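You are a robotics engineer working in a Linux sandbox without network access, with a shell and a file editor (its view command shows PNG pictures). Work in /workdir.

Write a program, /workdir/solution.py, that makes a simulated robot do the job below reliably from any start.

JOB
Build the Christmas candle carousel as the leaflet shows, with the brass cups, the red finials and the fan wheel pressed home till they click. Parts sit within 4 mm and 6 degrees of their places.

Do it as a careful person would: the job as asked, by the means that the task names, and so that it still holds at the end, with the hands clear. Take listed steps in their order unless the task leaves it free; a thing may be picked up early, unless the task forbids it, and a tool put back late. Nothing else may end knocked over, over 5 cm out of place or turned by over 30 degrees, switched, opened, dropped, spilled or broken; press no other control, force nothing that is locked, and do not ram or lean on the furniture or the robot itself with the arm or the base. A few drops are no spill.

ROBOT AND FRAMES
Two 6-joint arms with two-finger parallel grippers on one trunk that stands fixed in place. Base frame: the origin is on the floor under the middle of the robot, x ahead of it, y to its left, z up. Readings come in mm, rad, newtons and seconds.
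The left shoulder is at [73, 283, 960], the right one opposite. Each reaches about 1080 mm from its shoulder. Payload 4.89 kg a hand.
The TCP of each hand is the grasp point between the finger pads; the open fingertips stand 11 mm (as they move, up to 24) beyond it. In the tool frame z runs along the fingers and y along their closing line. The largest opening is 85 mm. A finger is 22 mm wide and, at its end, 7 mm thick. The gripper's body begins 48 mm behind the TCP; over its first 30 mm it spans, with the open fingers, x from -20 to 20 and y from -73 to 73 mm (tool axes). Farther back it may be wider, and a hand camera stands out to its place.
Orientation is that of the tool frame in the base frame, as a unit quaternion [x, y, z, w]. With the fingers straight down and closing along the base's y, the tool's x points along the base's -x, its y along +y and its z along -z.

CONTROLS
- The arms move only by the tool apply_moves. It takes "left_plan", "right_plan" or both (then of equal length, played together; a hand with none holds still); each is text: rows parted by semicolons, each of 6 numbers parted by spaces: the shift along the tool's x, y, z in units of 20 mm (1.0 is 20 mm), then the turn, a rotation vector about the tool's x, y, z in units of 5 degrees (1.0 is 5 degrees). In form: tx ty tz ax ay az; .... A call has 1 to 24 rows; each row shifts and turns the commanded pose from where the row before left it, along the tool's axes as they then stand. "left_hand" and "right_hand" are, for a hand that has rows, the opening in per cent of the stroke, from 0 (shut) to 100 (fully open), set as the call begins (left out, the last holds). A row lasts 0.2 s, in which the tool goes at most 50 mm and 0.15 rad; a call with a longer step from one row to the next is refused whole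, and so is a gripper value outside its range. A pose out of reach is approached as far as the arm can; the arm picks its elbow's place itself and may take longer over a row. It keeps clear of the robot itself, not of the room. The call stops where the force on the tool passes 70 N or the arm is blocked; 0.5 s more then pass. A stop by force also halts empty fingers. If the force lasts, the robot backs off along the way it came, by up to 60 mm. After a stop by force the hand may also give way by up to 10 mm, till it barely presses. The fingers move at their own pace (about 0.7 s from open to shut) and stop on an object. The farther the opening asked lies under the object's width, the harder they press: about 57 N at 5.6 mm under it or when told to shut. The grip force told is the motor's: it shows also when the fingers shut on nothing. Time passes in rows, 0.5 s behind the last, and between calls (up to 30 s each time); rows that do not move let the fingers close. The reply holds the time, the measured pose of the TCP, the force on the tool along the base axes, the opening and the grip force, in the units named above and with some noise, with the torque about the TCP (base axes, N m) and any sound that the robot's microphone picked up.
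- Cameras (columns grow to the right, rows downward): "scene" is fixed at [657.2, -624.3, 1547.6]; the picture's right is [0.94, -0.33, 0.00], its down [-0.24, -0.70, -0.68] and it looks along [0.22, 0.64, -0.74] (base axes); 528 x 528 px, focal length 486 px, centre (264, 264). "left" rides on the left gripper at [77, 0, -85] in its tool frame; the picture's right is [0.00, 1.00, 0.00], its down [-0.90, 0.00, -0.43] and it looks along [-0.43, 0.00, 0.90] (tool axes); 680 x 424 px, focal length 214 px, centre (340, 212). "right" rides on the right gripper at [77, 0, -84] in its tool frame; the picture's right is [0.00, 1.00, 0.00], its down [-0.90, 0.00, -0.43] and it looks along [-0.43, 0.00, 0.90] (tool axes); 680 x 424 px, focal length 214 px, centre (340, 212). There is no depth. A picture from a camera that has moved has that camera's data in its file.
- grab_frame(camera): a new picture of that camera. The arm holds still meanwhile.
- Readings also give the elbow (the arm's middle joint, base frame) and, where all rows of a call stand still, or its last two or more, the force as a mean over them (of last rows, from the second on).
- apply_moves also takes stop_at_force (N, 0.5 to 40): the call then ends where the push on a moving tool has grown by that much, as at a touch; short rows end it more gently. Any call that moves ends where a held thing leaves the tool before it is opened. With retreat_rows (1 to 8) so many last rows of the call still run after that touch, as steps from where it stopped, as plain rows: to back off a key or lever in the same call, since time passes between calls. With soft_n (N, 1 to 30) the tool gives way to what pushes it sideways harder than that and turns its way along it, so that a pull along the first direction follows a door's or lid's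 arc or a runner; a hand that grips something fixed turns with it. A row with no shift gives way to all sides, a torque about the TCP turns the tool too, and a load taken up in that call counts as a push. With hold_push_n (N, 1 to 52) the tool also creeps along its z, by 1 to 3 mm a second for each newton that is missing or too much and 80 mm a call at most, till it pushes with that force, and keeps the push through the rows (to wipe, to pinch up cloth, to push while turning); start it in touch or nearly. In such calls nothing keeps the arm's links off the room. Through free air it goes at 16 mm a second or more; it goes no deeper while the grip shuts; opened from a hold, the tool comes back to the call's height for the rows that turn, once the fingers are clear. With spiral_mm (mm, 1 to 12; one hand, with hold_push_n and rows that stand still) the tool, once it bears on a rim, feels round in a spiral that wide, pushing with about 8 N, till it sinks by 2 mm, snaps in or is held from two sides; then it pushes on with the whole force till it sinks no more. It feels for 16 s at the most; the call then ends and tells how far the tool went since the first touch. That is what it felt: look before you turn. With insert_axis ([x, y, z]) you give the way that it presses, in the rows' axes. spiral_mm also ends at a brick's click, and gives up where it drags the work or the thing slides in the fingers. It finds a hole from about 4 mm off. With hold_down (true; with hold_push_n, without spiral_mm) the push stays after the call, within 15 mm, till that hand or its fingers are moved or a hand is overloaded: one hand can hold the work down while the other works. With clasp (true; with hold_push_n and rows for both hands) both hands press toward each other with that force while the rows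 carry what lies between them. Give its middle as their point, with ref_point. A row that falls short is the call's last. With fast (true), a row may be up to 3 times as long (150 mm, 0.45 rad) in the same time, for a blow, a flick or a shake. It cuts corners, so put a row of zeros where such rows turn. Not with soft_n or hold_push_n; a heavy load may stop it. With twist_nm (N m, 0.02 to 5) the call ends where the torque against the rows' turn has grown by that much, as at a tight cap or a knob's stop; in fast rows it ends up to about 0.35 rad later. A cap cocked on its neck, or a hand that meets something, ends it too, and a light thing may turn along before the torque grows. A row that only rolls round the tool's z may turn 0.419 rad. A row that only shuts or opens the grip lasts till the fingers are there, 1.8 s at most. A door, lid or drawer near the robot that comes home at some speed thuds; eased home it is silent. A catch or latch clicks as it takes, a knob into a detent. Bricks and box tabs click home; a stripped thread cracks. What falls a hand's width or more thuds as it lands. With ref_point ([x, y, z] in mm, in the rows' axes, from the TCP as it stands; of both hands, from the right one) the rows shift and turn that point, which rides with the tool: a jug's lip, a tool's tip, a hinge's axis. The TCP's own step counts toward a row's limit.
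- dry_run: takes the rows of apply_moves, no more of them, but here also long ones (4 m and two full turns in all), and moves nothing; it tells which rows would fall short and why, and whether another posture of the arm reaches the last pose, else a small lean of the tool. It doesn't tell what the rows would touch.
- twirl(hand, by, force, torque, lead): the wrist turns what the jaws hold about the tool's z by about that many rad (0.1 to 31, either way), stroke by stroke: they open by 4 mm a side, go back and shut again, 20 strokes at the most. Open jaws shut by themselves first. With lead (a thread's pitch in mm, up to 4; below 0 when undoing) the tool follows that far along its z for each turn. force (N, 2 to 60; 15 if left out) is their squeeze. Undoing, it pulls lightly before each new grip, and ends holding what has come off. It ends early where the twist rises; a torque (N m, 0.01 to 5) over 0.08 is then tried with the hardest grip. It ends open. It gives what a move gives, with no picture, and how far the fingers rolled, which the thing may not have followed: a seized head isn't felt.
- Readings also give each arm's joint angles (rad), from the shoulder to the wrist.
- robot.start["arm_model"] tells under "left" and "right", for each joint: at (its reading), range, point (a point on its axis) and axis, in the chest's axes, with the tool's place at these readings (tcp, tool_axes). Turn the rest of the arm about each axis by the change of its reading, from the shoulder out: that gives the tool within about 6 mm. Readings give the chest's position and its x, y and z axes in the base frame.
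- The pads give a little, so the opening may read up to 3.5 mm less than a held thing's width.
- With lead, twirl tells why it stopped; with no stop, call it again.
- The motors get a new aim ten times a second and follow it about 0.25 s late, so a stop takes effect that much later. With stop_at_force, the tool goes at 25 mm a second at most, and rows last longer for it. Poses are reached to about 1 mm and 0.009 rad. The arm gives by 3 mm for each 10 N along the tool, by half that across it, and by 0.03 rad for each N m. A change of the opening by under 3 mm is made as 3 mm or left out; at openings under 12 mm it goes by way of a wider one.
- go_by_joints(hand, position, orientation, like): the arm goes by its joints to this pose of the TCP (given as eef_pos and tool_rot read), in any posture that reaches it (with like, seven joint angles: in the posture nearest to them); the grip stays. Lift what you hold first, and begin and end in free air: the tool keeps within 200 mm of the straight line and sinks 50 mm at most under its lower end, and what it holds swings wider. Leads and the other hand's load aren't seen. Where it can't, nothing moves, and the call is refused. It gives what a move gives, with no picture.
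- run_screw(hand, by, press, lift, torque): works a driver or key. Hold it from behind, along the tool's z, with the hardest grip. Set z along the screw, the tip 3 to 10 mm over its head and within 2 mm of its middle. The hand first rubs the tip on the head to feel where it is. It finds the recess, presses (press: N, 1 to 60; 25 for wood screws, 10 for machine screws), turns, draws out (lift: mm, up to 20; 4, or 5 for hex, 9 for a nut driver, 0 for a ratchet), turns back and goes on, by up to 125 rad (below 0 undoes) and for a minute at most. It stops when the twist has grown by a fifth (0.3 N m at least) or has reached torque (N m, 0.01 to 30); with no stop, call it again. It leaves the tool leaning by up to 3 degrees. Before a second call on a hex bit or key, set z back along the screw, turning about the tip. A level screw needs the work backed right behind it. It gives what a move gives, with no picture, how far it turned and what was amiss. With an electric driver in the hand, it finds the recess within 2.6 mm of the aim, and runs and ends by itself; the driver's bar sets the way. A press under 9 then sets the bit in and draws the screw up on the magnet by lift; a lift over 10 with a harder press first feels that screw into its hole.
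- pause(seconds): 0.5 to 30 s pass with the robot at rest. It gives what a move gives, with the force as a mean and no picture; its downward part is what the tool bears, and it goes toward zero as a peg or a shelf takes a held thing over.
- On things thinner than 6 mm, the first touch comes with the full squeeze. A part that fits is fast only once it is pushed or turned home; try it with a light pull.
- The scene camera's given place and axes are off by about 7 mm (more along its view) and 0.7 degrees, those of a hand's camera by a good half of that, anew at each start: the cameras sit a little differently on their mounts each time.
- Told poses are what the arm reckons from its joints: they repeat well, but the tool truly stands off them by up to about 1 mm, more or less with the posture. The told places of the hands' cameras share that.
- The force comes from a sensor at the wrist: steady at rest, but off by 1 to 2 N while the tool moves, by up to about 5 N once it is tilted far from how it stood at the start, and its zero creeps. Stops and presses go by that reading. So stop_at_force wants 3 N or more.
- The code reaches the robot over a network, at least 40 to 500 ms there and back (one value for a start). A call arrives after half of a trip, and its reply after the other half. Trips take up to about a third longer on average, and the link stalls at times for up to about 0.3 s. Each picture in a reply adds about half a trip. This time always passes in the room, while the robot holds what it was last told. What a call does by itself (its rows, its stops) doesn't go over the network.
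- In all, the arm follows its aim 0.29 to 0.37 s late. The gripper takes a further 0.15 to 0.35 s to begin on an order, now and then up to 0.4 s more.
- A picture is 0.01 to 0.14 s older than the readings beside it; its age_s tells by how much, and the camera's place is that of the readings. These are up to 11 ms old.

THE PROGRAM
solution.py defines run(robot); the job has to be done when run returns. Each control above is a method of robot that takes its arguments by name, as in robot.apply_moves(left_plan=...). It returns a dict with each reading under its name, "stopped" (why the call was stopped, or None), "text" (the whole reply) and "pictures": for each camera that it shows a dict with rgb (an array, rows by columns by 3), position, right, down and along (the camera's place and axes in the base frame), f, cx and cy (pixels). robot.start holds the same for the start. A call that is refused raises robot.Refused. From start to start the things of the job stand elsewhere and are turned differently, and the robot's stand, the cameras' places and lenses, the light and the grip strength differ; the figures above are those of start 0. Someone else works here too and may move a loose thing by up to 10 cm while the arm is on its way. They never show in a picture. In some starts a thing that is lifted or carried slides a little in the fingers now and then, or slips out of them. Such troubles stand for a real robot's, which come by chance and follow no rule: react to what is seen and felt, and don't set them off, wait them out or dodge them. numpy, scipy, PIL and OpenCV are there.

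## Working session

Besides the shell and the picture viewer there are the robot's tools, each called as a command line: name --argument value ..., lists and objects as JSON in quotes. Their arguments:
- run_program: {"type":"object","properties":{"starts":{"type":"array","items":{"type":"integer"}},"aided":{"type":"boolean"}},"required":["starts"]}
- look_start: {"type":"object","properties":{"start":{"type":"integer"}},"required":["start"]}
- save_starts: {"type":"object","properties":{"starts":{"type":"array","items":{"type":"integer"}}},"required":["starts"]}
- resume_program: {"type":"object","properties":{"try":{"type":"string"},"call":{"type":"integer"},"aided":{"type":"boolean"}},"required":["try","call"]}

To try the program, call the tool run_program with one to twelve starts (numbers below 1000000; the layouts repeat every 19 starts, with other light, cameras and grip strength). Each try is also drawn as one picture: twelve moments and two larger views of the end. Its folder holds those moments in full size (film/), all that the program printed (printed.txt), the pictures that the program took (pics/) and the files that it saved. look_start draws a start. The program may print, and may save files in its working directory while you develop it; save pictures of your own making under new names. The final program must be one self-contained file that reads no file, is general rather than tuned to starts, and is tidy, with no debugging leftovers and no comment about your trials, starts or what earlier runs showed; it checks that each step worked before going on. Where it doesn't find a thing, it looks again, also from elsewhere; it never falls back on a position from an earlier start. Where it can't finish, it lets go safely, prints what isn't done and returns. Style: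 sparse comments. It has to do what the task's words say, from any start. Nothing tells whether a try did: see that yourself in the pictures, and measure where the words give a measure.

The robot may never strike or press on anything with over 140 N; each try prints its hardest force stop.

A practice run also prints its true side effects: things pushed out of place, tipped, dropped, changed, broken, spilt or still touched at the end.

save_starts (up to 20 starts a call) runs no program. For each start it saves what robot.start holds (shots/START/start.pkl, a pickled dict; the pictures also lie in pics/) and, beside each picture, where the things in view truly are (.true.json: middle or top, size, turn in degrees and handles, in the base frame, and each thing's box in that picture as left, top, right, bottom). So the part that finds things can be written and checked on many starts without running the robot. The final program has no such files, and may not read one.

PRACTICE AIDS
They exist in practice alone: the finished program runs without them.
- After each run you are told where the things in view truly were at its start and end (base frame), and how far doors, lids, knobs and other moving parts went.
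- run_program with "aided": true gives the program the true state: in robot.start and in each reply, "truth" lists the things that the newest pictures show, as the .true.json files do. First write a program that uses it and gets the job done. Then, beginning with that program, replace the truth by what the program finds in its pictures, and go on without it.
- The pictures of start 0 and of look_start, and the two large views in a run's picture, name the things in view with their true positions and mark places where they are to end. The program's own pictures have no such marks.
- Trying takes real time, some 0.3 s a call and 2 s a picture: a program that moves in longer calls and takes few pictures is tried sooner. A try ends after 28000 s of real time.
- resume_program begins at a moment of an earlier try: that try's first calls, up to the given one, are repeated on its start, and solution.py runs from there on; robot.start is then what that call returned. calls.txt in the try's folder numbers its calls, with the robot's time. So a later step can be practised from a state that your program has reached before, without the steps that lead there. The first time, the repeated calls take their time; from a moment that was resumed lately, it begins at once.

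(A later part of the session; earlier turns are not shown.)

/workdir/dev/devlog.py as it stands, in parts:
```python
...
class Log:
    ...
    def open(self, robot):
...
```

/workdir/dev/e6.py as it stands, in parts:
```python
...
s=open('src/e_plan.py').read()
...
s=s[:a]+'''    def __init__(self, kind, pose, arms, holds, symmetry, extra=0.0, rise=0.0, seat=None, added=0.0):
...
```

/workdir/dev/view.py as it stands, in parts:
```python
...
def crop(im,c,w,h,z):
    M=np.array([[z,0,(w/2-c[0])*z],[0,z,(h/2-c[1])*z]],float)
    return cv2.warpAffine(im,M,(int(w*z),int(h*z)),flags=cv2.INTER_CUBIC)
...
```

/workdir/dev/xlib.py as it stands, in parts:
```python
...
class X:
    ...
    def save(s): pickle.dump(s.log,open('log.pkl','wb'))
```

```bash
cd /workdir; sed -n 1,420p solution.py
```

```text
"""Builds the candle carousel in the leaflet's order. Lengths are in mm, angles in rad."""
import contextlib
import copy
import functools
import itertools
import math

import cv2
import numpy as np
from scipy import ndimage
from scipy.optimize import least_squares, linear_sum_assignment
from scipy.spatial import ConvexHull, cKDTree
from scipy.spatial.transform import Rotation

cv2.setNumThreads(1)

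HANDS = ("left", "right")
AHEAD, LEFT, UP = np.eye(3)
DEG = math.pi / 180
TABLE, RACK = 740.0, 760.0


class Trouble(Exception):
    """A step did not work out."""


# ---------------------------------------------------------------- geometry

def norm(v):
    return float(np.linalg.norm(v))


def unit(v):
    return np.asarray(v, float) / max(norm(v), 1e-9)


def turn(rotvec):
    return cv2.Rodrigues(np.asarray(rotvec, float))[0]


def rotvec(R):
    return Rotation.from_matrix(R).as_rotvec()


def spin(angle):
    return turn(UP * angle)


def level(angle):
    return np.array([math.cos(angle), math.sin(angle), 0.0])


def bearing(v):
    return math.atan2(v[1], v[0])


def wrap(angle, period=2 * math.pi):
    return (angle + period / 2) % period - period / 2


def between(a, b):
    return math.acos(np.clip(unit(a) @ unit(b), -1, 1))


def apart(a, b):
    """Distance seen from above."""
    return math.hypot(a[0] - b[0], a[1] - b[1])


def swing(a, b):
    """The least rotation that takes direction a to direction b."""
    axis = np.cross(a, b)
    if norm(axis) < 1e-9:
        axis = np.cross(a, [0.3, 0.5, 0.8])
    return turn(unit(axis) * between(a, b))


class Pose:
    def __init__(self, p, R=None):
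        self.p = np.array(p, float)
        self.R = np.eye(3) if R is None else np.array(R, float)

    def __mul__(self, other):
        return Pose(self.p + self.R @ other.p, self.R @ other.R)

    def inv(self):
        return Pose(-self.p @ self.R, self.R.T)

    def out(self, points):
        return np.asarray(points, float) @ self.R.T + self.p

    def into(self, points):
        return (np.asarray(points, float) - self.p) @ self.R

    def moved(self, shift):
        return Pose(self.p + shift, self.R)

    def turned(self, R, about):
        return Pose(about + R @ (self.p - about), R @ self.R)

    def toward(self, other, share):
        return Pose(self.p + share * (other.p - self.p), self.R @ turn(share * rotvec(self.R.T @ other.R)))

    def angle_to(self, other):
        return norm(rotvec(self.R.T @ other.R))

    @property
    def axis(self):
        return self.R[:, 2]

    @property
    def tilt(self):
        return between(self.axis, UP)

    @property
    def yaw(self):
        return bearing(self.R[:, 0])


# ---------------------------------------------------------------- shapes: lists of (colour, corners of a convex piece)

def circle(radius, count):
    angles = np.arange(count) * 2 * math.pi / count
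    return np.c_[np.cos(angles), np.sin(angles)] * radius * 2 / (1 + math.cos(math.pi / count))


def slab(outline, *heights):
    return np.array([[x, y, z] for z in heights for x, y in outline], float)


def box(xs, ys, zs):
    return np.array(list(itertools.product(xs, ys, zs)), float)


def lathe(tone, *profile):
    count = 20 if max(r for _, r in profile) < 20 else 72
    return tone, np.vstack([slab(circle(r, count), z) for z, r in profile])


def hole(at, radius):
    return "black", slab(circle(radius, 20), 0) + at


def placed(pieces, pose):
    return [(tone, pose.out(corners)) for tone, corners in pieces]


def skin(hulls, gap):
    """Points on the faces of convex bodies, about gap apart."""
    points = []
    for corners in hulls:
        for a, b, c in corners[ConvexHull(corners, qhull_options="QJ").simplices]:
            n = int(max(norm(b - a), norm(c - a), norm(c - b)) / gap * 1.4) + 1
            i, j = np.triu_indices(n + 1)
            points.append(a + np.outer(i, b - a) / n + np.outer(j - i, c - a) / n)
    points = np.vstack(list(hulls) + points)
    return points[np.unique(np.round(points / gap), axis=0, return_index=True)[1]]


class Kind:
    """A sort of part. Its frame has the origin at its foot and z along its upright axis.

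    holds: the stretches to grip, as (lowest z, highest z, width, z that the pads stay above).
    flat: the fingers have to close along y. rests: the tilts in degrees at which it may come to rest.
    period: the turn about z that leaves it looking the same, 0 if round. peg: how far it sinks into a hole.
    shaky: how unwelcome it is to stand it on the table.
    """

    def __init__(self, name, tone, middle, pieces, holds=(), flat=False, rests=(0,), period=0, peg=0, shaky=0):
        self.name, self.tone, self.middle, self.pieces = name, tone, np.array([0, 0, middle], float), pieces
        self.holds, self.flat, self.rests = holds, flat, rests
        self.period, self.peg, self.shaky = period * DEG, peg, shaky
        solid = [corners for tone, corners in pieces if tone != "black"]
        self.corners = np.vstack(solid)
        self.radius = np.hypot(*self.corners[:, :2].T).max()
        self.height = self.corners[:, 2].max()
        self.skin = skin(solid, 2.0)
        self.sparse = skin(solid, 6.0)
        self.core = 0.6 * self.sparse + 0.4 * self.middle
        self.faces = [ConvexHull(corners).equations for corners in solid]

    def contains(self, points):
        return np.any([(points @ faces[:, :3].T + faces[:, 3]).max(1) < 1 for faces in self.faces], 0)

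    def resting(self, at, tilt, heading, floor=TABLE):
        """The pose with the middle over a point and the lowest corner on a floor."""
        R = spin(heading) @ turn(AHEAD * tilt * DEG)
        p = np.array([at[0], at[1], 0]) - R @ self.middle
        p[2] = floor - (self.corners @ R[2]).min()
        return Pose(p, R)

    def stances(self, at):
        """The ways it may rest over a point: (pose, what speaks for it beforehand)."""
        for tilt in self.rests:
            large = max(self.height, 2 * self.radius) > 100
            usual = 0.05 if tilt == self.rests[0] else -0.1 if large and tilt > 45 else -0.03 * (tilt == 180)
            floors = [(TABLE, 0)] + [(RACK, -0.05)] * (self is not BASE)
            floors += [(RACK - self.peg, 0.1 * (self.tone in ("wood", "red")))] * (self.peg > 0 and not tilt)
            headings = range(0, 360, 15 if large else 30) if tilt % 180 else range(0, 180, 15) if self.flat else [0]
            for (floor, bonus), heading in itertools.product(floors, headings):
                yield self.resting(at, tilt, heading * DEG, floor), usual + bonus


PILLAR_HOLES = [level(a * DEG) * 80 for a in (0, 180)]
CUP_HOLES = [level(a * DEG) * 84 for a in (55, 125, 235, 305)]
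TREE_HOLES = [level(a * DEG) * 35 for a in (90, 210, 330)]
BLADE = np.array([[r, s * w, 12 + 0.53 * s * w + dz] for r, w in ((14, 4), (77, 18), (87, 13), (91, 4))
                  for s in (-1, 1) for dz in (-1, 1)])
STAR_ARM = np.array([[x, y, z] for x, z in ((0, 21), (5.3, 7.3), (0, -3), (-5.3, 7.3)) for y in (-3, 3)])
BAR_OUTLINE = np.vstack([circle(13, 24) + [x, 0] for x in (-82, 82)])

BASE = Kind("base", "dark", 14, [lathe("dark", (0, 105), (20, 105)), hole(20 * UP, 4.6)]
            + [hole(p + 20 * UP, 6.6) for p in PILLAR_HOLES] + [hole(p + 20 * UP, 4.6) for p in CUP_HOLES],
            period=180)
TURNTABLE = Kind("turntable", "white", 25, [
    lathe("brass", (0, 3.7), (12, 3.7)), lathe("brass", (12, 15.5), (16, 15.5)), lathe("white", (16.5, 52), (28.8, 52)),
    lathe("wood", (29, 6.5), (100, 6.5)), lathe("brass", (100, 3.8), (182, 3.8))]
    + [hole(p + 28.8 * UP, 4.6) for p in TREE_HOLES],
    holds=[(103, 182, 8, 103), (38, 100, 13, 36)], rests=(0, 18, 108), period=120, peg=12, shaky=6)
TREE = Kind("tree", "green", 29, [
    lathe("wood", (0, 4), (8, 4)), lathe("dark", (8, 7.7), (15, 7.7)),
    lathe("green", (15, 13.5), (25, 13.5), (30, 9.5)), lathe("green", (30, 10.5), (39, 10.5), (45, 6.5)),
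    lathe("green", (45, 7.5), (51, 7.5), (65, 0.5))],
    holds=[(15, 25, 26.6, 9)], rests=(0, 101, 52), peg=8, shaky=2.5)
CUP = Kind("cup", "brass", 18, [
    lathe("brass", (0, 3.8), (10, 3.8)), lathe("brass", (10, 8), (12.6, 14.9), (13.7, 14.9)),
    lathe("brass", (13, 10.4), (28.6, 10.4)), hole(28.4 * UP, 7.3)],
    holds=[(14, 29, 20.8, 15), (0, 10, 7.6, -5)], rests=(0, 48, 105, 180), peg=10, shaky=1)
PILLAR = Kind("pillar", "wood", 68, [
    lathe("wood", (0, 5.7), (13, 5.7)), lathe("wood", (13, 12), (22, 12), (26, 8)),
    lathe("wood", (26, 8), (31, 10), (35, 9)), lathe("wood", (35, 9), (103, 9)),
    lathe("wood", (103, 9), (108, 10), (113, 8)), lathe("wood", (113, 8), (116, 10.7), (123, 10.7)),
    lathe("wood", (123, 3.8), (149, 3.8))],
    holds=[(114, 125, 21.5, 40), (40, 100, 18, 36), (13, 22, 24, -9)], rests=(0, 91), peg=13, shaky=6)
BAR = Kind("cross bar", "dark", 8, [("dark", slab(BAR_OUTLINE, 0, 14))] + [hole([x, 0, 14], 4.6) for x in (-80, 0, 80)],
           holds=[(0, 14, 26, 2)], flat=True, period=180)
FINIAL = Kind("finial", "red", 11, [
    lathe("red", (0, 9.8), (14, 9.8), (18, 5.8)), lathe("red", (18, 5.8), (20, 6.8), (22, 6.7), (27, 1.7))],
    holds=[(0, 14, 20, -1)], rests=(90, 0))
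CANDLE = Kind("candle", "red", 34, [lathe("red", (0, 7), (60, 7), (67.5, 2.5))],
              holds=[(20, 60, 14, 18), (0, 14, 14, -9)], rests=(0, 90), peg=16, shaky=2)
FAN = Kind("fan wheel", "red", 20, [lathe("red", (0, 16), (36, 16)), hole(36 * UP, 3.6)]
           + [("wood", BLADE @ spin(k * 45 * DEG).T) for k in range(8)],
           holds=[(10, 36, 32, 21)], rests=(0, 180), period=45)
STAR = Kind("star", "brass", 32, [lathe("brass", (0, 2.8), (10, 2.8)), lathe("brass", (10, 7.5), (22, 7.5), (30, 3))]
            + [("brass", STAR_ARM @ turn(LEFT * k * 72 * DEG).T + 38.7 * UP) for k in range(5)],
            holds=[(31, 56, 6, 31)], flat=True, rests=(0, 97), period=180, peg=10, shaky=6)
STOCK = {BASE: 1, TURNTABLE: 1, TREE: 3, CUP: 4, PILLAR: 2, BAR: 1, FINIAL: 2, CANDLE: 4, FAN: 1, STAR: 1}


def fingertip(opening):
    """How far the fingertips stand beyond the TCP."""
    return 24.3 - 57.15 + math.sqrt(57.15 ** 2 - (opening / 2 - 5.5) ** 2)


def gripper(opening):
    """Convex hulls in the tool frame: those of the fingers, and those of the rest of the hand."""
    s, tip = opening / 2, fingertip(opening)
    fingers = [box((-11, 11), (s, s + 7.3), (tip - 38, tip)), box((-7.5, 7.5), (s + 7, s + 13.5), (tip - 40, tip - 6))]
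    links = [(s, tip - 38), (s + 27, tip - 39), (s + 33, tip - 47), (62 + 0.13 * opening, -62 - 0.35 * opening),
             (38, -92), (6, -78)]
    linkage = np.array([[x, y, z] for y, z in links for x in (-18, 18)])
    palm = np.vstack([box((-14, 14), (-22, 22), [-48]), box((-20, 20), (-42, 42), (-75, -103))])
    lens = np.array([[x, y, z] for x, z in ((62, -96), (88, -83), (100, -107), (73, -119), (36, -126), (36, -112))
                     for y in (-14, 14)], float)
    body = lathe("", (-101, 38), (-165, 38), (-170, 43), (-240, 43))[1]
    rest = [linkage, linkage * [1, -1, 1], palm, lens, box((-56, -32), (-17, 17), (-122, -84)), body]
    return fingers + [f * [1, -1, 1] for f in fingers], rest


# ---------------------------------------------------------------- pictures

# Straight edges of the open gripper in the tool frame; the background lies left of each.
GRIPPER_EDGES = np.array([
    [9.91, -48.04, 9.05, 9.9, -42.94, 9.04], [7.46, -42.64, 11.17, -4.06, -42.56, 11.17],
    [-10.93, -42.61, 5.23, -10.93, -42.6, -23.09], [16.54, -31.38, -46.44, 16.55, -25.14, -53.75],
    [16.91, -33.25, -62.47, 16.91, -39.59, -55.02], [11.81, -71.34, -60.19, 11.81, -73.56, -42.7],
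    [-11.99, -61.97, -40.69, -11.99, -60.66, -50.69], [6.86, -66.62, -32.82, 6.85, -62.51, -31.33],
    [9.72, -14.56, -47.92, 9.72, -9.07, -47.93], [9.73, -6.8, -48.23, 9.73, -1.6, -49.63],
    [6.83, -55.93, -21.21, 6.83, -55.85, -4.4]]).reshape(-1, 2, 3)
GLINTS = {"brass": (0, 4), "dark": (0, 4, 10, 18)}
MOUNT = Pose([77, 0, -84], turn(-25.5 * DEG * LEFT) @ spin(90 * DEG))


def sample(image, uv):
    uv = np.float32(uv).reshape(len(uv), -1, 2)
    return cv2.remap(image, uv[..., 0], uv[..., 1], cv2.INTER_LINEAR, borderMode=cv2.BORDER_REPLICATE)


def ramp(x, low, high):
    return np.clip((x - low) / (high - low), 0, 1)


def peak(rows, where):
    """The fractional index of each row's greatest value, which is looked for in where."""
    k, i = np.arange(len(rows)), where[:, 1:-1].argmax(1) + 1
    a, b, c = rows[k, i - 1], rows[k, i], rows[k, i + 1]
    return i + np.clip((a - c) / np.minimum(2 * (a - 2 * b + c), -1e-9), -1, 1), b


class Camera:
    """A hand's camera. Its true seat on the hand is worked out from how it sees the open fingers."""

    def __init__(self, picture):
        self.f, self.centre = picture["f"], np.array([picture["cx"], picture["cy"]]) - 0.5
        self.size = np.array(picture["rgb"].shape[1::-1])
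        self.seat, self.table_colour = MOUNT, None

    def pixels(self, points):
        return points[..., :2] / np.maximum(points[..., 2:], 8) * self.f + self.centre

    def calibrate(self, images):
        grey = np.median([cv2.cvtColor(image, cv2.COLOR_RGB2GRAY) for image in images], 0).astype(np.float32)
        along = np.repeat(GRIPPER_EDGES[:, 1] - GRIPPER_EDGES[:, 0], 9, 0)
        points = np.linspace(GRIPPER_EDGES[:, 0], GRIPPER_EDGES[:, 1], 9, axis=1).reshape(-1, 3)
        points, along = np.r_[points, points * [1, -1, 1]], np.r_[along, along * [-1, 1, -1]]

        def seat(x):
            return MOUNT * Pose(x[:3], turn(x[3:6] * DEG))

        def seen(x):
            uv = self.pixels(seat(x).into(points))
            t = self.pixels(seat(x).into(points + 0.01 * along)) - uv
            t /= np.linalg.norm(t, axis=1)[:, None]
            return uv, t[:, ::-1] * [1, -1], t

        def contrast(x):
            uv, n, _ = seen(x)
            return (sample(soft, uv + 3 * n) - sample(soft, uv - 3 * n)).sum()

        soft = cv2.GaussianBlur(np.log(grey + 20), (0, 0), 2)
        grid = np.arange(-10.5, 11, 1.5)
        x = max((np.r_[p, 0, 0, 0, 0] for p in itertools.product(grid, grid, 2 * grid)), key=contrast)
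        for reach in (6, 4, 2, 2):
            uv, n, t = seen(x)
            steps = np.arange(-reach - 2, reach + 2.01, 0.25)
            rows = sum(sample(grey, (uv + k * t)[:, None] + n[:, None] * steps[:, None]) for k in (-1, 0, 1))
            slope = ndimage.gaussian_filter1d(rows / 3, 3, axis=1, order=1)[:, 8:-8]
            index, strength = peak(slope, slope)
            edges = uv + n * (index / 4 - reach)[:, None]
            good = (strength > 1.5) & (uv > 3).all(1) & (uv < self.size - 4).all(1)
            x = least_squares(lambda x: np.r_[(((seen(x)[0] - edges) * n).sum(1) + x[6]) * good, 0.5 * x[3:6]], x,
                              loss="cauchy", f_scale=1.5 if reach > 4 else 0.4).x
        self.seat = seat(x)


class View:
    """A picture, the pose it was taken from, and how much each pixel looks like each material."""

    def __init__(self, rgb, camera, tool, opening):
        self.camera, self.tool, self.pose = camera, tool, tool * camera.seat
        self.rgb = rgb
        self.blind = self.shadow([tool.out(hull) for hull in sum(gripper(opening), [])[:7]])
        self.blind[[0, -1]] = self.blind[:, [0, -1]] = 1
        self.racks = np.zeros_like(self.blind)
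        logs = np.log(cv2.GaussianBlur(np.float32(rgb), (0, 0), 0.6) + 4)
        colour = np.dstack([logs[..., 0] - logs[..., 1], logs[..., 2] - logs[..., 1], logs[..., 1]])
        a, b, light = cv2.split(colour - self.table_colour(colour))
        yellow, warm = -b - 1.3 * a, ramp(a, 0.09, 0.16) * ramp(-b, 0.0, 0.08)
        red = ramp(a, 0.53, 0.75) * ramp(-yellow, 0.1, 0.4) * ramp(a + light, -1.6, -1.1)
        brass = ramp(yellow, 0.08, 0.35) * ramp(a, -0.02, 0.1)
        brown = ramp(a + b - 0.15 * light, 0.08, 0.18)
        tones = {
            "red": red, "brass": brass, "green": ramp(-a, 0.08, 0.28) * ramp(light, -2.6, -2.0),
            "wood": warm * (1 - brown) * (1 - brass), "dark": warm * brown * (1 - red) * (1 - brass),
            "white": ramp(a + b, 0.04, 0.09) * ramp(-a, -0.18, -0.13) * ramp(light, -0.6, -0.3),
            "table": ramp(-np.hypot(a, b), -0.09, -0.04) * ramp(light, -1.3, -0.9),
            "black": 1.2 * (0.3 - light)}
        self.packed = {tone: np.uint8(np.clip(60 * image + 0.5, 0, 255)) for tone, image in tones.items()}

    def tone(self, name, uv=None):
        return (self.packed[name] if uv is None else sample(self.packed[name], uv)) / np.float32(60)

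    def table_colour(self, colour):
        spots = np.array(list(itertools.product(range(700, 1060, 15), range(-600, 700, 15), [TABLE])))
        spots = spots[self.sees(spots)]
        known = self.camera.table_colour
        if len(spots) < 30:
            return known
        seen = sample(colour, self.project(spots))[:, 0]
        middle = np.median(seen, 0) if known is None else known
        for _ in range(3):
            alike = seen[np.hypot(*(seen - middle)[:, :2].T) < 0.05]
            if len(alike) >= 15:
                middle = np.percentile(alike, [50, 50, 60], axis=0).diagonal()
        self.camera.table_colour = np.float32(middle)
        return self.camera.table_colour

    def project(self, points):
        return self.camera.pixels(self.pose.into(points))

    def shadow(self, hulls):
        mask = np.zeros(self.rgb.shape[:2], np.uint8)
        for hull in hulls:
            if self.pose.into(hull)[:, 2].max() > 8:
                cv2.fillConvexPoly(mask, cv2.convexHull(np.int32(self.project(hull) * 16)), 1, shift=4)
        return mask

    def mind(self, racks):
        """Wood has no outline in front of a rack."""
        self.racks = cv2.dilate(self.shadow(racks), disc(2))

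    def with_blind(self, blind):
        view = copy.copy(self)
        view.blind = blind.copy()
        view.blind[[0, -1]] = view.blind[:, [0, -1]] = 1
        return view

    def sees(self, points):
        return (sample(self.blind, self.project(points))[:, 0] == 0) & (self.pose.into(points)[:, 2] > 30)

    def share(self, tone, points):
        """How much the points that are in sight look like a material."""
        points = points[self.sees(points)]
        return float(self.tone(tone, self.project(points)).mean()) if len(points) else math.nan

    def layer(self, image, origin, cell, shape, height):
        """The picture laid on a level grid; grid rows run along x."""
        f, (cx, cy) = self.camera.f, self.camera.centre
        lens = np.array([[f, 0, cx], [0, f, cy], [0, 0, 1]])
```

run_program --starts '[120,121,122,123,124]'

```text
start 120: the program ran to its end; ended at 1243 s after 651 calls; force stops 0; side effects: none; picture: runs/029_start120/film.png
truly, at the start (base frame, mm): carousel base middle [930.0, -31.0, 750.0], turned -92.0 degrees; turntable middle [934.0, -327.0, 827.0], turned 87.0 degrees; fir tree middle [678.0, 367.0, 772.0], turned 155.0 degrees; fir tree middle [752.0, 51.0, 772.0], turned 58.0 degrees; fir tree middle [821.0, 415.0, 772.0], turned 135.0 degrees; pillar middle [792.0, 302.0, 821.0], turned -88.0 degrees; pillar middle [794.0, 242.0, 821.0], turned -88.0 degrees; cross bar middle [770.0, 4.0, 747.0], turned -99.0 degrees; candle middle [787.0, -196.0, 778.0], turned -93.0 degrees; candle middle [784.0, -258.0, 778.0], turned -93.0 degrees; candle middle [780.0, -319.0, 778.0], turned -93.0 degrees; candle middle [776.0, -381.0, 778.0], turned -93.0 degrees; star middle [669.0, 167.0, 770.0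], turned -63.0 degrees; finial middle [840.0, 484.0, 750.0], turned 30.0 degrees; finial middle [687.0, 94.0, 750.0], turned 133.0 degrees; candle cup middle [875.0, -181.0, 754.0], turned 51.0 degrees
truly, at the end (base frame, mm): carousel base middle [767.0, 11.0, 750.0], turned -92.0 degrees; turntable middle [767.0, 11.0, 839.0], turned 25.0 degrees; fir tree middle [782.0, -21.0, 800.0], turned -151.0 degrees; fir tree middle [787.0, 39.0, 800.0], turned -75.0 degrees; fir tree middle [732.0, 14.0, 800.0], turned 113.0 degrees; pillar middle [763.0, -69.0, 821.0], turned -173.0 degrees; pillar middle [770.0, 91.0, 821.0], turned -112.0 degrees; cross bar middle [767.0, 11.0, 877.0], turned -92.0 degrees; candle middle [834.0, -40.0, 799.0], turned -103.0 degrees; candle middle [700.0, 62.0, 799.0], turned -110.0 degrees; candle middle [837.0, 56.0, 799.0], turned -85.0 degrees; candle middle [696.0, -35.0, 799.0], turned -74.0 degrees; star middle [767.0, 11.0, 970.0], turned -92.0 degrees; finial middle [770.0, 91.0, 898.0], turned 152.0 degrees; finial middle [763.0, -69.0, 898.0], turned 5.0 degrees; candle cup middle [696.0, -34.0, 765.0], turned 80.0 degrees
The carousel is built.

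start 121: the program ran to its end; ended at 1140 s after 583 calls; force stops 0; side effects: none; picture: runs/029_start121/film.png
truly, at the start (base frame, mm): carousel base middle [892.0, 168.0, 750.0], turned -88.0 degrees; turntable middle [1052.0, -134.0, 831.0], turned -11.0 degrees; fir tree middle [697.0, 571.0, 772.0], turned 135.0 degrees; fir tree middle [790.0, 527.0, 772.0], turned -102.0 degrees; fir tree middle [622.0, 36.0, 772.0], turned 28.0 degrees; pillar middle [750.0, 448.0, 821.0], turned -96.0 degrees; pillar middle [743.0, 388.0, 821.0], turned -96.0 degrees; cross bar middle [721.0, 148.0, 747.0], turned -90.0 degrees; candle middle [759.0, -57.0, 778.0], turned -90.0 degrees; candle middle [759.0, -119.0, 778.0], turned -90.0 degrees; candle middle [759.0, -181.0, 778.0], turned -90.0 degrees; candle middle [759.0, -243.0, 778.0], turned -90.0 degrees; star middle [623.0, 455.0, 770.0], turned 121.0 degrees; finial middle [621.0, 385.0, 750.0], turned 18.0 degrees; finial middle [749.0, 4.0, 750.0], turned -108.0 degrees; candle cup middle [861.0, -235.0, 754.0], turned 155.0 degrees
truly, at the end (base frame, mm): carousel base middle [715.0, 142.0, 750.0], turned -87.0 degrees; turntable middle [715.0, 142.0, 839.0], turned 33.0 degrees; fir tree middle [731.0, 173.0, 800.0], turned 5.0 degrees; fir tree middle [680.0, 140.0, 800.0], turned -85.0 degrees; fir tree middle [735.0, 112.0, 800.0], turned 108.0 degrees; pillar middle [719.0, 63.0, 822.0], turned -165.0 degrees; pillar middle [711.0, 222.0, 822.0], turned -125.0 degrees; cross bar middle [715.0, 142.0, 877.0], turned -87.0 degrees; candle middle [782.0, 194.0, 799.0], turned -62.0 degrees; candle middle [786.0, 97.0, 799.0], turned -51.0 degrees; candle middle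 [649.0, 90.0, 799.0], turned -86.0 degrees; candle middle [644.0, 187.0, 799.0], turned -120.0 degrees; star middle [715.0, 142.0, 970.0], turned 93.0 degrees; finial middle [711.0, 222.0, 898.0], turned 167.0 degrees; candle cup middle [644.0, 187.0, 765.0], turned 126.0 degrees; candle cup middle [782.0, 194.0, 765.0], turned 103.0 degrees
The carousel is built.

start 122: the program ran to its end; ended at 1161 s after 543 calls; force stops 0; side effects: none; picture: runs/029_start122/film.png
truly, at the start (base frame, mm): carousel base middle [889.0, 18.0, 750.0], turned -91.0 degrees; turntable middle [886.0, -416.0, 831.0], turned 173.0 degrees; fir tree middle [613.0, 368.0, 772.0], turned -137.0 degrees; fir tree middle [671.0, 372.0, 772.0], turned 82.0 degrees; fir tree middle [797.0, 407.0, 772.0], turned -64.0 degrees; pillar middle [743.0, 325.0, 821.0], turned -90.0 degrees; pillar middle [743.0, 265.0, 821.0], turned -90.0 degrees; cross bar middle [709.0, 18.0, 747.0], turned -82.0 degrees; candle middle [759.0, -207.0, 778.0], turned -90.0 degrees; candle middle [759.0, -269.0, 778.0], turned -90.0 degrees; candle middle [759.0, -331.0, 778.0], turned -90.0 degrees; candle middle [759.0, -393.0, 778.0], turned -90.0 degrees; star middle [828.0, 179.0, 770.0], turned 67.0 degrees; finial middle [633.0, 284.0, 750.0], turned 118.0 degrees; finial middle [644.0, -187.0, 750.0], turned 10.0 degrees; candle cup middle [751.0, -134.0, 754.0], turned -114.0 degrees
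truly, at the end (base frame, mm): carousel base middle [715.0, 9.0, 750.0], turned -91.0 degrees; turntable middle [715.0, 9.0, 839.0], turned 147.0 degrees; fir tree middle [731.0, -22.0, 800.0], turned -79.0 degrees; fir tree middle [734.0, 39.0, 800.0], turned 60.0 degrees; fir tree middle [680.0, 11.0, 800.0], turned -63.0 degrees; pillar middle [716.0, 90.0, 821.0], turned -129.0 degrees; pillar middle [714.0, -71.0, 821.0], turned -54.0 degrees; cross bar middle [715.0, 9.0, 877.0], turned -91.0 degrees; candle middle [783.0, -40.0, 799.0], turned -95.0 degrees; candle middle [646.0, 59.0, 799.0], turned -106.0 degrees; candle middle [784.0, 56.0, 799.0], turned -100.0 degrees; candle middle [645.0, -38.0, 799.0], turned -68.0 degrees; star middle [715.0, 10.0, 970.0], turned 89.0 degrees; finial middle [716.0, 90.0, 898.0], turned -159.0 degrees; finial middle [714.0, -71.0, 898.0], turned -169.0 degrees; candle cup middle [645.0, -38.0, 765.0], turned -140.0 degrees
The carousel is built.

start 123: the program ran to its end; ended at 918 s after 501 calls; force stops 0; side effects: none; picture: runs/029_start123/film.png
truly, at the start (base frame, mm): carousel base middle [877.0, 61.0, 750.0], turned -112.0 degrees; turntable middle [881.0, -291.0, 831.0], turned 161.0 degrees; fir tree middle [790.0, 443.0, 772.0], turned 112.0 degrees; fir tree middle [643.0, 364.0, 772.0], turned 64.0 degrees; fir tree middle [619.0, 200.0, 772.0], turned -123.0 degrees; pillar middle [743.0, 375.0, 821.0], turned -90.0 degrees; pillar middle [743.0, 315.0, 821.0], turned -90.0 degrees; cross bar middle [693.0, 53.0, 747.0], turned -84.0 degrees; candle middle [759.0, -157.0, 778.0], turned -90.0 degrees; candle middle [759.0, -219.0, 778.0], turned -90.0 degrees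; candle middle [759.0, -281.0, 778.0], turned -90.0 degrees; candle middle [759.0, -343.0, 778.0], turned -90.0 degrees; star middle [859.0, 489.0, 770.0], turned 149.0 degrees; finial middle [635.0, -40.0, 750.0], turned -136.0 degrees; finial middle [874.0, -396.0, 750.0], turned -161.0 degrees; candle cup middle [819.0, -166.0, 754.0], turned 90.0 degrees
truly, at the end (base frame, mm): carousel base middle [715.0, 83.0, 750.0], turned -112.0 degrees; turntable middle [715.0, 83.0, 839.0], turned -113.0 degrees; fir tree middle [682.0, 97.0, 800.0], turned 146.0 degrees; fir tree middle [743.0, 104.0, 800.0], turned -62.0 degrees; fir tree middle [719.0, 48.0, 800.0], turned -67.0 degrees; pillar middle [746.0, 157.0, 822.0], turned -153.0 degrees; pillar middle [684.0, 9.0, 822.0], turned -155.0 degrees; cross bar middle [715.0, 83.0, 877.0], turned 68.0 degrees; candle middle [797.0, 102.0, 799.0], turned 70.0 degrees; candle middle [760.0, 12.0, 799.0], turned -117.0 degrees; candle middle [670.0, 154.0, 799.0], turned -120.0 degrees; candle middle [633.0, 65.0, 799.0], turned -91.0 degrees; star middle [714.0, 83.0, 970.0], turned -112.0 degrees; finial middle [746.0, 157.0, 898.0], turned 24.0 degrees; finial middle [684.0, 9.0, 898.0], turned -58.0 degrees; candle cup middle [633.0, 65.0, 765.0], turned 110.0 degrees
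The carousel is built.

start 124: the program ran to its end; ended at 1289 s after 708 calls; force stops 0; side effects: none; picture: runs/029_start124/film.png
truly, at the start (base frame, mm): carousel base middle [960.0, 10.0, 750.0], turned -98.0 degrees; turntable middle [1059.0, -397.0, 831.0], turned 80.0 degrees; fir tree middle [782.0, 423.0, 751.0], turned -10.0 degrees; fir tree middle [745.0, 416.0, 772.0], turned -116.0 degrees; fir tree middle [785.0, 97.0, 772.0], turned 64.0 degrees; pillar middle [843.0, 325.0, 821.0], turned -90.0 degrees; pillar middle [843.0, 265.0, 821.0], turned -90.0 degrees; cross bar middle [809.0, 2.0, 747.0], turned -89.0 degrees; candle middle [859.0, -207.0, 778.0], turned -90.0 degrees; candle middle [859.0, -269.0, 778.0], turned -90.0 degrees; candle middle [859.0, -331.0, 778.0], turned -90.0 degrees; candle middle [859.0, -393.0, 778.0], turned -90.0 degrees; star middle [725.0, 154.0, 770.0], turned -22.0 degrees; finial middle [732.0, 246.0, 750.0], turned -59.0 degrees; finial middle [744.0, -238.0, 750.0], turned 3.0 degrees; candle cup middle [744.0, -377.0, 754.0], turned 103.0 degrees
truly, at the end (base frame, mm): carousel base middle [815.0, -50.0, 750.0], turned -99.0 degrees; turntable middle [815.0, -50.0, 839.0], turned 141.0 degrees; fir tree middle [837.0, -22.0, 800.0], turned -68.0 degrees; fir tree middle [780.0, -45.0, 800.0], turned -139.0 degrees; fir tree middle [827.0, -83.0, 800.0], turned 167.0 degrees; pillar middle [827.0, 29.0, 821.0], turned 175.0 degrees; pillar middle [803.0, -129.0, 821.0], turned -103.0 degrees; cross bar middle [814.0, -50.0, 877.0], turned -99.0 degrees; candle middle [876.0, -108.0, 799.0], turned -104.0 degrees; candle middle [754.0, 8.0, 799.0], turned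 -107.0 degrees; candle middle [890.0, -13.0, 799.0], turned -73.0 degrees; candle middle [739.0, -88.0, 799.0], turned -69.0 degrees; star middle [815.0, -50.0, 970.0], turned 82.0 degrees; finial middle [827.0, 29.0, 898.0], turned 11.0 degrees; finial middle [803.0, -129.0, 898.0], turned 177.0 degrees; candle cup middle [876.0, -108.0, 765.0], turned 111.0 degrees
The carousel is built.
```

View /workdir/runs/029_start124/film.png

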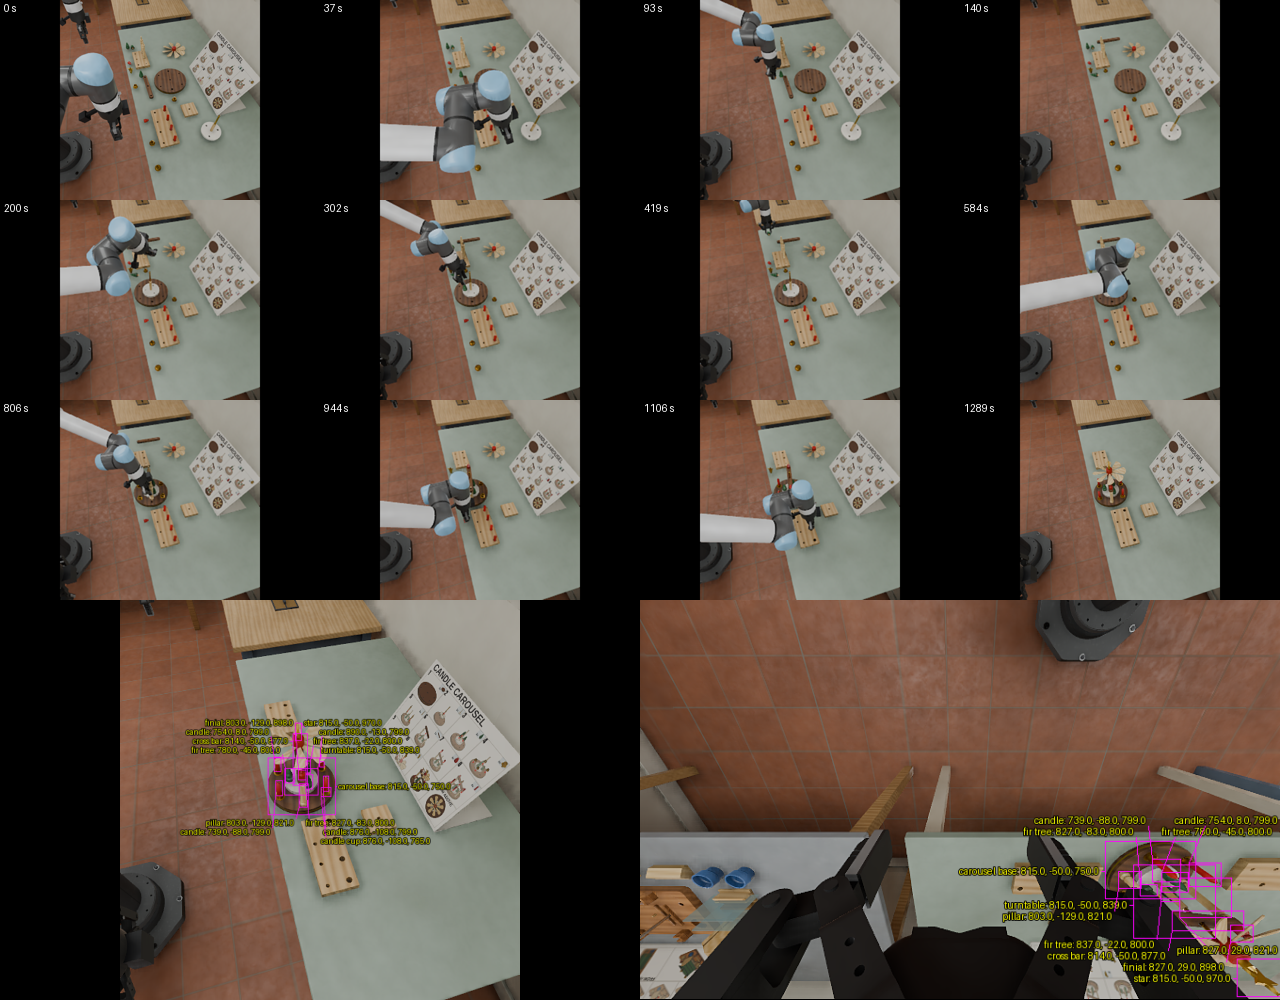

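run_program --starts '[125,126,127,128,129]'

```text
start 125: the program ran to its end; ended at 1142 s after 569 calls; force stops 0; side effects: none; picture: runs/030_start125/film.png
truly, at the start (base frame, mm): carousel base middle [921.0, 96.0, 750.0], turned -105.0 degrees; turntable middle [1061.0, -140.0, 827.0], turned 90.0 degrees; fir tree middle [730.0, 492.0, 772.0], turned 98.0 degrees; fir tree middle [719.0, 160.0, 772.0], turned 94.0 degrees; fir tree middle [741.0, 238.0, 772.0], turned 139.0 degrees; pillar middle [808.0, 427.0, 821.0], turned -87.0 degrees; pillar middle [811.0, 367.0, 821.0], turned -87.0 degrees; cross bar middle [672.0, 124.0, 747.0], turned 94.0 degrees; candle middle [834.0, -77.0, 778.0], turned -81.0 degrees; candle middle [844.0, -138.0, 778.0], turned -81.0 degrees; candle middle [854.0, -199.0, 778.0], turned -81.0 degrees; candle middle [864.0, -260.0, 778.0], turned -81.0 degrees; star middle [744.0, 57.0, 770.0], turned -92.0 degrees; finial middle [671.0, 391.0, 750.0], turned -113.0 degrees; finial middle [842.0, -400.0, 750.0], turned 73.0 degrees; candle cup middle [695.0, -163.0, 754.0], turned -33.0 degrees
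truly, at the end (base frame, mm): carousel base middle [767.0, 73.0, 750.0], turned -104.0 degrees; turntable middle [767.0, 72.0, 839.0], turned 135.0 degrees; fir tree middle [792.0, 97.0, 800.0], turned -60.0 degrees; fir tree middle [733.0, 81.0, 800.0], turned 61.0 degrees; fir tree middle [776.0, 38.0, 800.0], turned 166.0 degrees; pillar middle [748.0, -5.0, 821.0], turned -176.0 degrees; pillar middle [787.0, 150.0, 821.0], turned -70.0 degrees; cross bar middle [767.0, 73.0, 877.0], turned -104.0 degrees; candle middle [846.0, 102.0, 799.0], turned -88.0 degrees; candle middle [822.0, 9.0, 799.0], turned -123.0 degrees; candle middle [712.0, 136.0, 799.0], turned -113.0 degrees; candle middle [688.0, 43.0, 799.0], turned -85.0 degrees; star middle [768.0, 72.0, 970.0], turned -104.0 degrees; finial middle [787.0, 150.0, 898.0], turned 168.0 degrees; finial middle [748.0, -4.0, 898.0], turned -140.0 degrees; candle cup middle [846.0, 102.0, 765.0], turned -21.0 degrees
The carousel is built.

start 126: the program ran to its end; ended at 1134 s after 516 calls; force stops 0; side effects: none; picture: runs/030_start126/film.png
truly, at the start (base frame, mm): carousel base middle [935.0, 95.0, 750.0], turned 103.0 degrees; turntable middle [960.0, -285.0, 831.0], turned 46.0 degrees; fir tree middle [744.0, 231.0, 772.0], turned 89.0 degrees; fir tree middle [687.0, 345.0, 772.0], turned -7.0 degrees; fir tree middle [666.0, 253.0, 772.0], turned -80.0 degrees; pillar middle [793.0, 425.0, 821.0], turned -90.0 degrees; pillar middle [793.0, 365.0, 821.0], turned -90.0 degrees; cross bar middle [732.0, 44.0, 747.0], turned 122.0 degrees; candle middle [809.0, -107.0, 778.0], turned -90.0 degrees; candle middle [809.0, -169.0, 778.0], turned -90.0 degrees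; candle middle [809.0, -231.0, 778.0], turned -90.0 degrees; candle middle [809.0, -293.0, 778.0], turned -90.0 degrees; star middle [716.0, 546.0, 770.0], turned 71.0 degrees; finial middle [769.0, 170.0, 750.0], turned 170.0 degrees; finial middle [691.0, -238.0, 750.0], turned -13.0 degrees; candle cup middle [700.0, -298.0, 754.0], turned -169.0 degrees
truly, at the end (base frame, mm): carousel base middle [766.0, 42.0, 750.0], turned 104.0 degrees; turntable middle [767.0, 42.0, 839.0], turned 44.0 degrees; fir tree middle [732.0, 33.0, 800.0], turned 88.0 degrees; fir tree middle [776.0, 75.0, 800.0], turned -94.0 degrees; fir tree middle [791.0, 16.0, 800.0], turned -19.0 degrees; pillar middle [747.0, 120.0, 822.0], turned -118.0 degrees; pillar middle [786.0, -36.0, 822.0], turned -152.0 degrees; cross bar middle [766.0, 42.0, 877.0], turned 104.0 degrees; candle middle [821.0, 105.0, 799.0], turned 159.0 degrees; candle middle [711.0, -22.0, 799.0], turned -71.0 degrees; candle middle [845.0, 12.0, 799.0], turned -70.0 degrees; candle middle [688.0, 72.0, 799.0], turned -101.0 degrees; star middle [766.0, 42.0, 970.0], turned -76.0 degrees; finial middle [747.0, 120.0, 898.0], turned -168.0 degrees; finial middle [786.0, -36.0, 898.0], turned -162.0 degrees; candle cup middle [688.0, 72.0, 765.0], turned 171.0 degrees
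The carousel is built.

start 127: the program ran to its end; ended at 1390 s after 670 calls; force stops 0; side effects: none; picture: runs/030_start127/film.png
truly, at the start (base frame, mm): carousel base middle [925.0, 33.0, 750.0], turned -85.0 degrees; turntable middle [989.0, -302.0, 827.0], turned -121.0 degrees; fir tree middle [739.0, 457.0, 772.0], turned -121.0 degrees; fir tree middle [665.0, 367.0, 772.0], turned 74.0 degrees; fir tree middle [700.0, 60.0, 772.0], turned 122.0 degrees; pillar middle [793.0, 375.0, 821.0], turned -90.0 degrees; pillar middle [793.0, 315.0, 821.0], turned -90.0 degrees; cross bar middle [682.0, 18.0, 747.0], turned -78.0 degrees; candle middle [803.0, -184.0, 778.0], turned -90.0 degrees; candle middle [802.0, -246.0, 778.0], turned -90.0 degrees; candle middle [802.0, -308.0, 778.0], turned -90.0 degrees; candle middle [802.0, -370.0, 778.0], turned -90.0 degrees; star middle [675.0, 302.0, 770.0], turned -47.0 degrees; finial middle [769.0, 147.0, 750.0], turned -66.0 degrees; finial middle [768.0, -9.0, 750.0], turned 41.0 degrees; candle cup middle [870.0, -209.0, 754.0], turned -129.0 degrees
truly, at the end (base frame, mm): carousel base middle [763.0, 0.0, 750.0], turned -85.0 degrees; turntable middle [762.0, 0.0, 839.0], turned -83.0 degrees; fir tree middle [776.0, 33.0, 800.0], turned 104.0 degrees; fir tree middle [728.0, -4.0, 800.0], turned 81.0 degrees; fir tree middle [783.0, -28.0, 800.0], turned -148.0 degrees; pillar middle [755.0, 80.0, 822.0], turned -166.0 degrees; pillar middle [769.0, -80.0, 822.0], turned -138.0 degrees; cross bar middle [762.0, 0.0, 877.0], turned -85.0 degrees; candle middle [690.0, 42.0, 799.0], turned -114.0 degrees; candle middle [698.0, -54.0, 799.0], turned -50.0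 degrees; candle middle [835.0, -42.0, 799.0], turned -87.0 degrees; candle middle [827.0, 54.0, 799.0], turned -87.0 degrees; star middle [762.0, 1.0, 970.0], turned -85.0 degrees; finial middle [770.0, -80.0, 898.0], turned 22.0 degrees; finial middle [755.0, 80.0, 898.0], turned -111.0 degrees; candle cup middle [835.0, -42.0, 765.0], turned -127.0 degrees
The carousel is built.

start 128: the program ran to its end; ended at 1037 s after 582 calls; force stops 0; side effects: none; picture: runs/030_start128/film.png
truly, at the start (base frame, mm): carousel base middle [843.0, 36.0, 750.0], turned 84.0 degrees; turntable middle [898.0, -265.0, 837.0], turned -93.0 degrees; fir tree middle [622.0, 84.0, 772.0], turned 163.0 degrees; fir tree middle [694.0, 122.0, 772.0], turned -5.0 degrees; fir tree middle [620.0, 335.0, 772.0], turned -15.0 degrees; pillar middle [745.0, 360.0, 821.0], turned -86.0 degrees; pillar middle [750.0, 300.0, 821.0], turned -86.0 degrees; cross bar middle [694.0, -5.0, 747.0], turned -87.0 degrees; candle middle [791.0, -209.0, 778.0], turned -87.0 degrees; candle middle [795.0, -271.0, 778.0], turned -87.0 degrees; candle middle [798.0, -332.0, 778.0], turned -87.0 degrees; candle middle [801.0, -394.0, 778.0], turned -87.0 degrees; star middle [630.0, 280.0, 770.0], turned -88.0 degrees; finial middle [682.0, 169.0, 750.0], turned 98.0 degrees; finial middle [666.0, -253.0, 750.0], turned -82.0 degrees; candle cup middle [895.0, -363.0, 754.0], turned 119.0 degrees
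truly, at the end (base frame, mm): carousel base middle [718.0, -25.0, 750.0], turned 84.0 degrees; turntable middle [718.0, -25.0, 839.0], turned -96.0 degrees; fir tree middle [733.0, -57.0, 800.0], turned -139.0 degrees; fir tree middle [738.0, 4.0, 800.0], turned -113.0 degrees; fir tree middle [684.0, -22.0, 800.0], turned -5.0 degrees; pillar middle [710.0, -105.0, 821.0], turned -167.0 degrees; pillar middle [726.0, 54.0, 821.0], turned -124.0 degrees; cross bar middle [718.0, -25.0, 877.0], turned -96.0 degrees; candle middle [654.0, 30.0, 799.0], turned -100.0 degrees; candle middle [791.0, 16.0, 799.0], turned -92.0 degrees; candle middle [782.0, -80.0, 799.0], turned -97.0 degrees; candle middle [645.0, -67.0, 799.0], turned -74.0 degrees; star middle [719.0, -26.0, 970.0], turned -97.0 degrees; finial middle [726.0, 54.0, 898.0], turned 85.0 degrees; finial middle [710.0, -105.0, 898.0], turned -171.0 degrees; candle cup middle [782.0, -80.0, 765.0], turned 121.0 degrees
The carousel is built.

start 129: the program ran to its end; ended at 978 s after 551 calls; force stops 0; side effects: none; picture: runs/030_start129/film.png
truly, at the start (base frame, mm): carousel base middle [887.0, 63.0, 750.0], turned -86.0 degrees; turntable middle [967.0, -321.0, 831.0], turned 125.0 degrees; fir tree middle [744.0, 503.0, 772.0], turned 71.0 degrees; fir tree middle [872.0, 521.0, 772.0], turned -167.0 degrees; fir tree middle [782.0, 418.0, 783.0], turned -54.0 degrees; pillar middle [837.0, 479.0, 821.0], turned -89.0 degrees; pillar middle [838.0, 419.0, 821.0], turned -89.0 degrees; cross bar middle [744.0, 138.0, 747.0], turned -88.0 degrees; candle middle [809.0, -107.0, 778.0], turned -90.0 degrees; candle middle [809.0, -169.0, 778.0], turned -90.0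 degrees; candle middle [809.0, -231.0, 778.0], turned -90.0 degrees; candle middle [809.0, -293.0, 778.0], turned -90.0 degrees; star middle [708.0, 6.0, 770.0], turned -33.0 degrees; finial middle [733.0, -46.0, 750.0], turned 164.0 degrees; finial middle [866.0, -97.0, 750.0], turned -172.0 degrees; candle cup middle [686.0, -124.0, 754.0], turned 167.0 degrees
truly, at the end (base frame, mm): carousel base middle [764.0, 47.0, 750.0], turned -86.0 degrees; turntable middle [764.0, 47.0, 839.0], turned 156.0 degrees; fir tree middle [784.0, 18.0, 800.0], turned -165.0 degrees; fir tree middle [778.0, 78.0, 800.0], turned -160.0 degrees; fir tree middle [729.0, 43.0, 800.0], turned -97.0 degrees; pillar middle [770.0, -33.0, 821.0], turned -176.0 degrees; pillar middle [758.0, 127.0, 821.0], turned -107.0 degrees; cross bar middle [763.0, 47.0, 877.0], turned -86.0 degrees; candle middle [829.0, 100.0, 799.0], turned 150.0 degrees; candle middle [691.0, 90.0, 799.0], turned -95.0 degrees; candle middle [699.0, -6.0, 799.0], turned -65.0 degrees; candle middle [836.0, 4.0, 799.0], turned -85.0 degrees; star middle [764.0, 46.0, 970.0], turned -86.0 degrees; finial middle [758.0, 127.0, 898.0], turned -15.0 degrees; finial middle [770.0, -33.0, 898.0], turned 165.0 degrees; candle cup middle [829.0, 100.0, 765.0], turned -164.0 degrees
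The carousel is built.
```

```bash
cd /workdir/runs; ls 030_start127 | head; head -5 030_start127/calls.txt | cut -c1-250; ls 030_start127/film | head -20; for d in 029_* 030_*; do echo "$d click:$(grep -ci click $d/calls.txt) thud:$(grep -ci thud $d/calls.txt) left:$(grep -ciE 'left the|leaves|slid' $d/calls.txt) $(cat $d/printed.txt | tr '\n' ' ' | cut -c1-150)"; done
```

```text
calls.txt
film
film.png
pics
printed.txt
solution.py
1 1.6 s apply_moves
2 3.5 s apply_moves
3 4.6 s apply_moves
4 7.4 s apply_moves
5 7.7 s grab_frame
00_0s.png
01_39s.png
02_100s.png
03_152s.png
04_227s.png
05_322s.png
06_494s.png
07_679s.png
08_883s.png
09_1035s.png
10_1210s.png
11_1390s.png
029_start120 click:0 thud:0 left:0 The carousel is built. 
029_start121 click:0 thud:0 left:0 The carousel is built. 
029_start122 click:0 thud:0 left:0 The carousel is built. 
029_start123 click:0 thud:0 left:0 The carousel is built. 
029_start124 click:0 thud:0 left:0 The carousel is built. 
030_start125 click:0 thud:0 left:0 The carousel is built. 
030_start126 click:0 thud:0 left:0 The carousel is built. 
030_start127 click:0 thud:0 left:0 The carousel is built. 
030_start128 click:0 thud:0 left:0 The carousel is built. 
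030_start129 click:0 thud:0 left:0 The carousel is built. 
```

```bash
cd /workdir; grep -nE "click|print\(" solution.py
```

```text
763:    def clicked(self):
764:        return "snap" in self.heard or "click" in self.heard
1080:    def __init__(self, kind, at, depth, symmetry=0, clicks=False):
1081:        self.kind, self.local, self.depth, self.symmetry, self.clicks = kind, Pose(at), depth, symmetry * DEG, clicks
1086:        return self.part is not None and (self.pressed or not self.clicks)
1092:            + [Seat(CUP, p + 10 * UP, 10, clicks=True) for p in CUP_HOLES]
1095:            + [Seat(FINIAL, p + 144 * UP, 12, clicks=True) for p in PILLAR_HOLES]
1097:            + [Seat(FAN, 174.5 * UP, 15.5, symmetry=45, clicks=True), Seat(STAR, 200 * UP, 10, symmetry=180)])
1213:        high, limit = pose.p[2] - place.p[2], 8 if kind is PILLAR or seat.clicks and not seat.pressed else 4.5
1299:                if -4 < offset[2] < (7 if seat.clicks else 2.5) and (seat.kind is not TREE or self.seats[0].part):
1556:            if 3 < height() < seat.depth - 1.8 and not arm.clicked:
1558:            if arm.clicked or height() < min(0.55 * seat.depth, 12):
1570:        if seat.clicks and (arm.clicked or arm.grasp.lean < PRESS_LEAN):
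1577:        """Pushes straight down, easing off sideways, till the part clicks and is felt to be home."""
1579:            if arm.push[2] > (6 if arm.clicked else 56):
1581:            sink = 2.5 if arm.clicked else np.clip((60 - arm.push[2]) / STIFFNESS[2], 2, 7)
1585:        seat.pressed = arm.clicked or (high < 1.2 and arm.push[2] > 50)
1598:                raise Trouble("the %s did not click" % part.kind.name)
1661:        added = np.array([[0.5 * grasp.cost + 6 * (seat.clicks and grasp.lean > PRESS_LEAN)] for grasp in holds])
1828:            if arm.part and not arm.part.seat and not arm.clicked:
1876:        print("Not done: %s. Last setback: %s." % (missing, why) if missing else "The carousel is built.")
```

```bash
cd /workdir/runs; python3 - <<'E'
from PIL import Image
import glob,re
import numpy as np
ds=sorted(glob.glob('029_*')+glob.glob('030_*'))
W=Image.new('RGB',(5*390,2*480))
for i,d in enumerate(ds):
    f=sorted(glob.glob(d+'/film/[01]*s.png'))[-1]
    im=Image.open(f).convert('RGB')
    a=np.array(im).astype(int)
    red=(a[...,0]>90)&(a[...,0]>3*a[...,1])&(a[...,0]>3*a[...,2])
    ys,xs=np.nonzero(red)
    cx,cy=int(np.median(xs)),int(np.median(ys))
    W.paste(im.crop((cx-65,cy-85,cx+65,cy+75)).resize((390,480),Image.LANCZOS),(i%5*390,i//5*480))
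W.save('/tmp/ends.png')
E
for d in 029_* 030_*; do cmp $d/solution.py ../solution.py; done; echo same-checked
```

```text
same-checked
```

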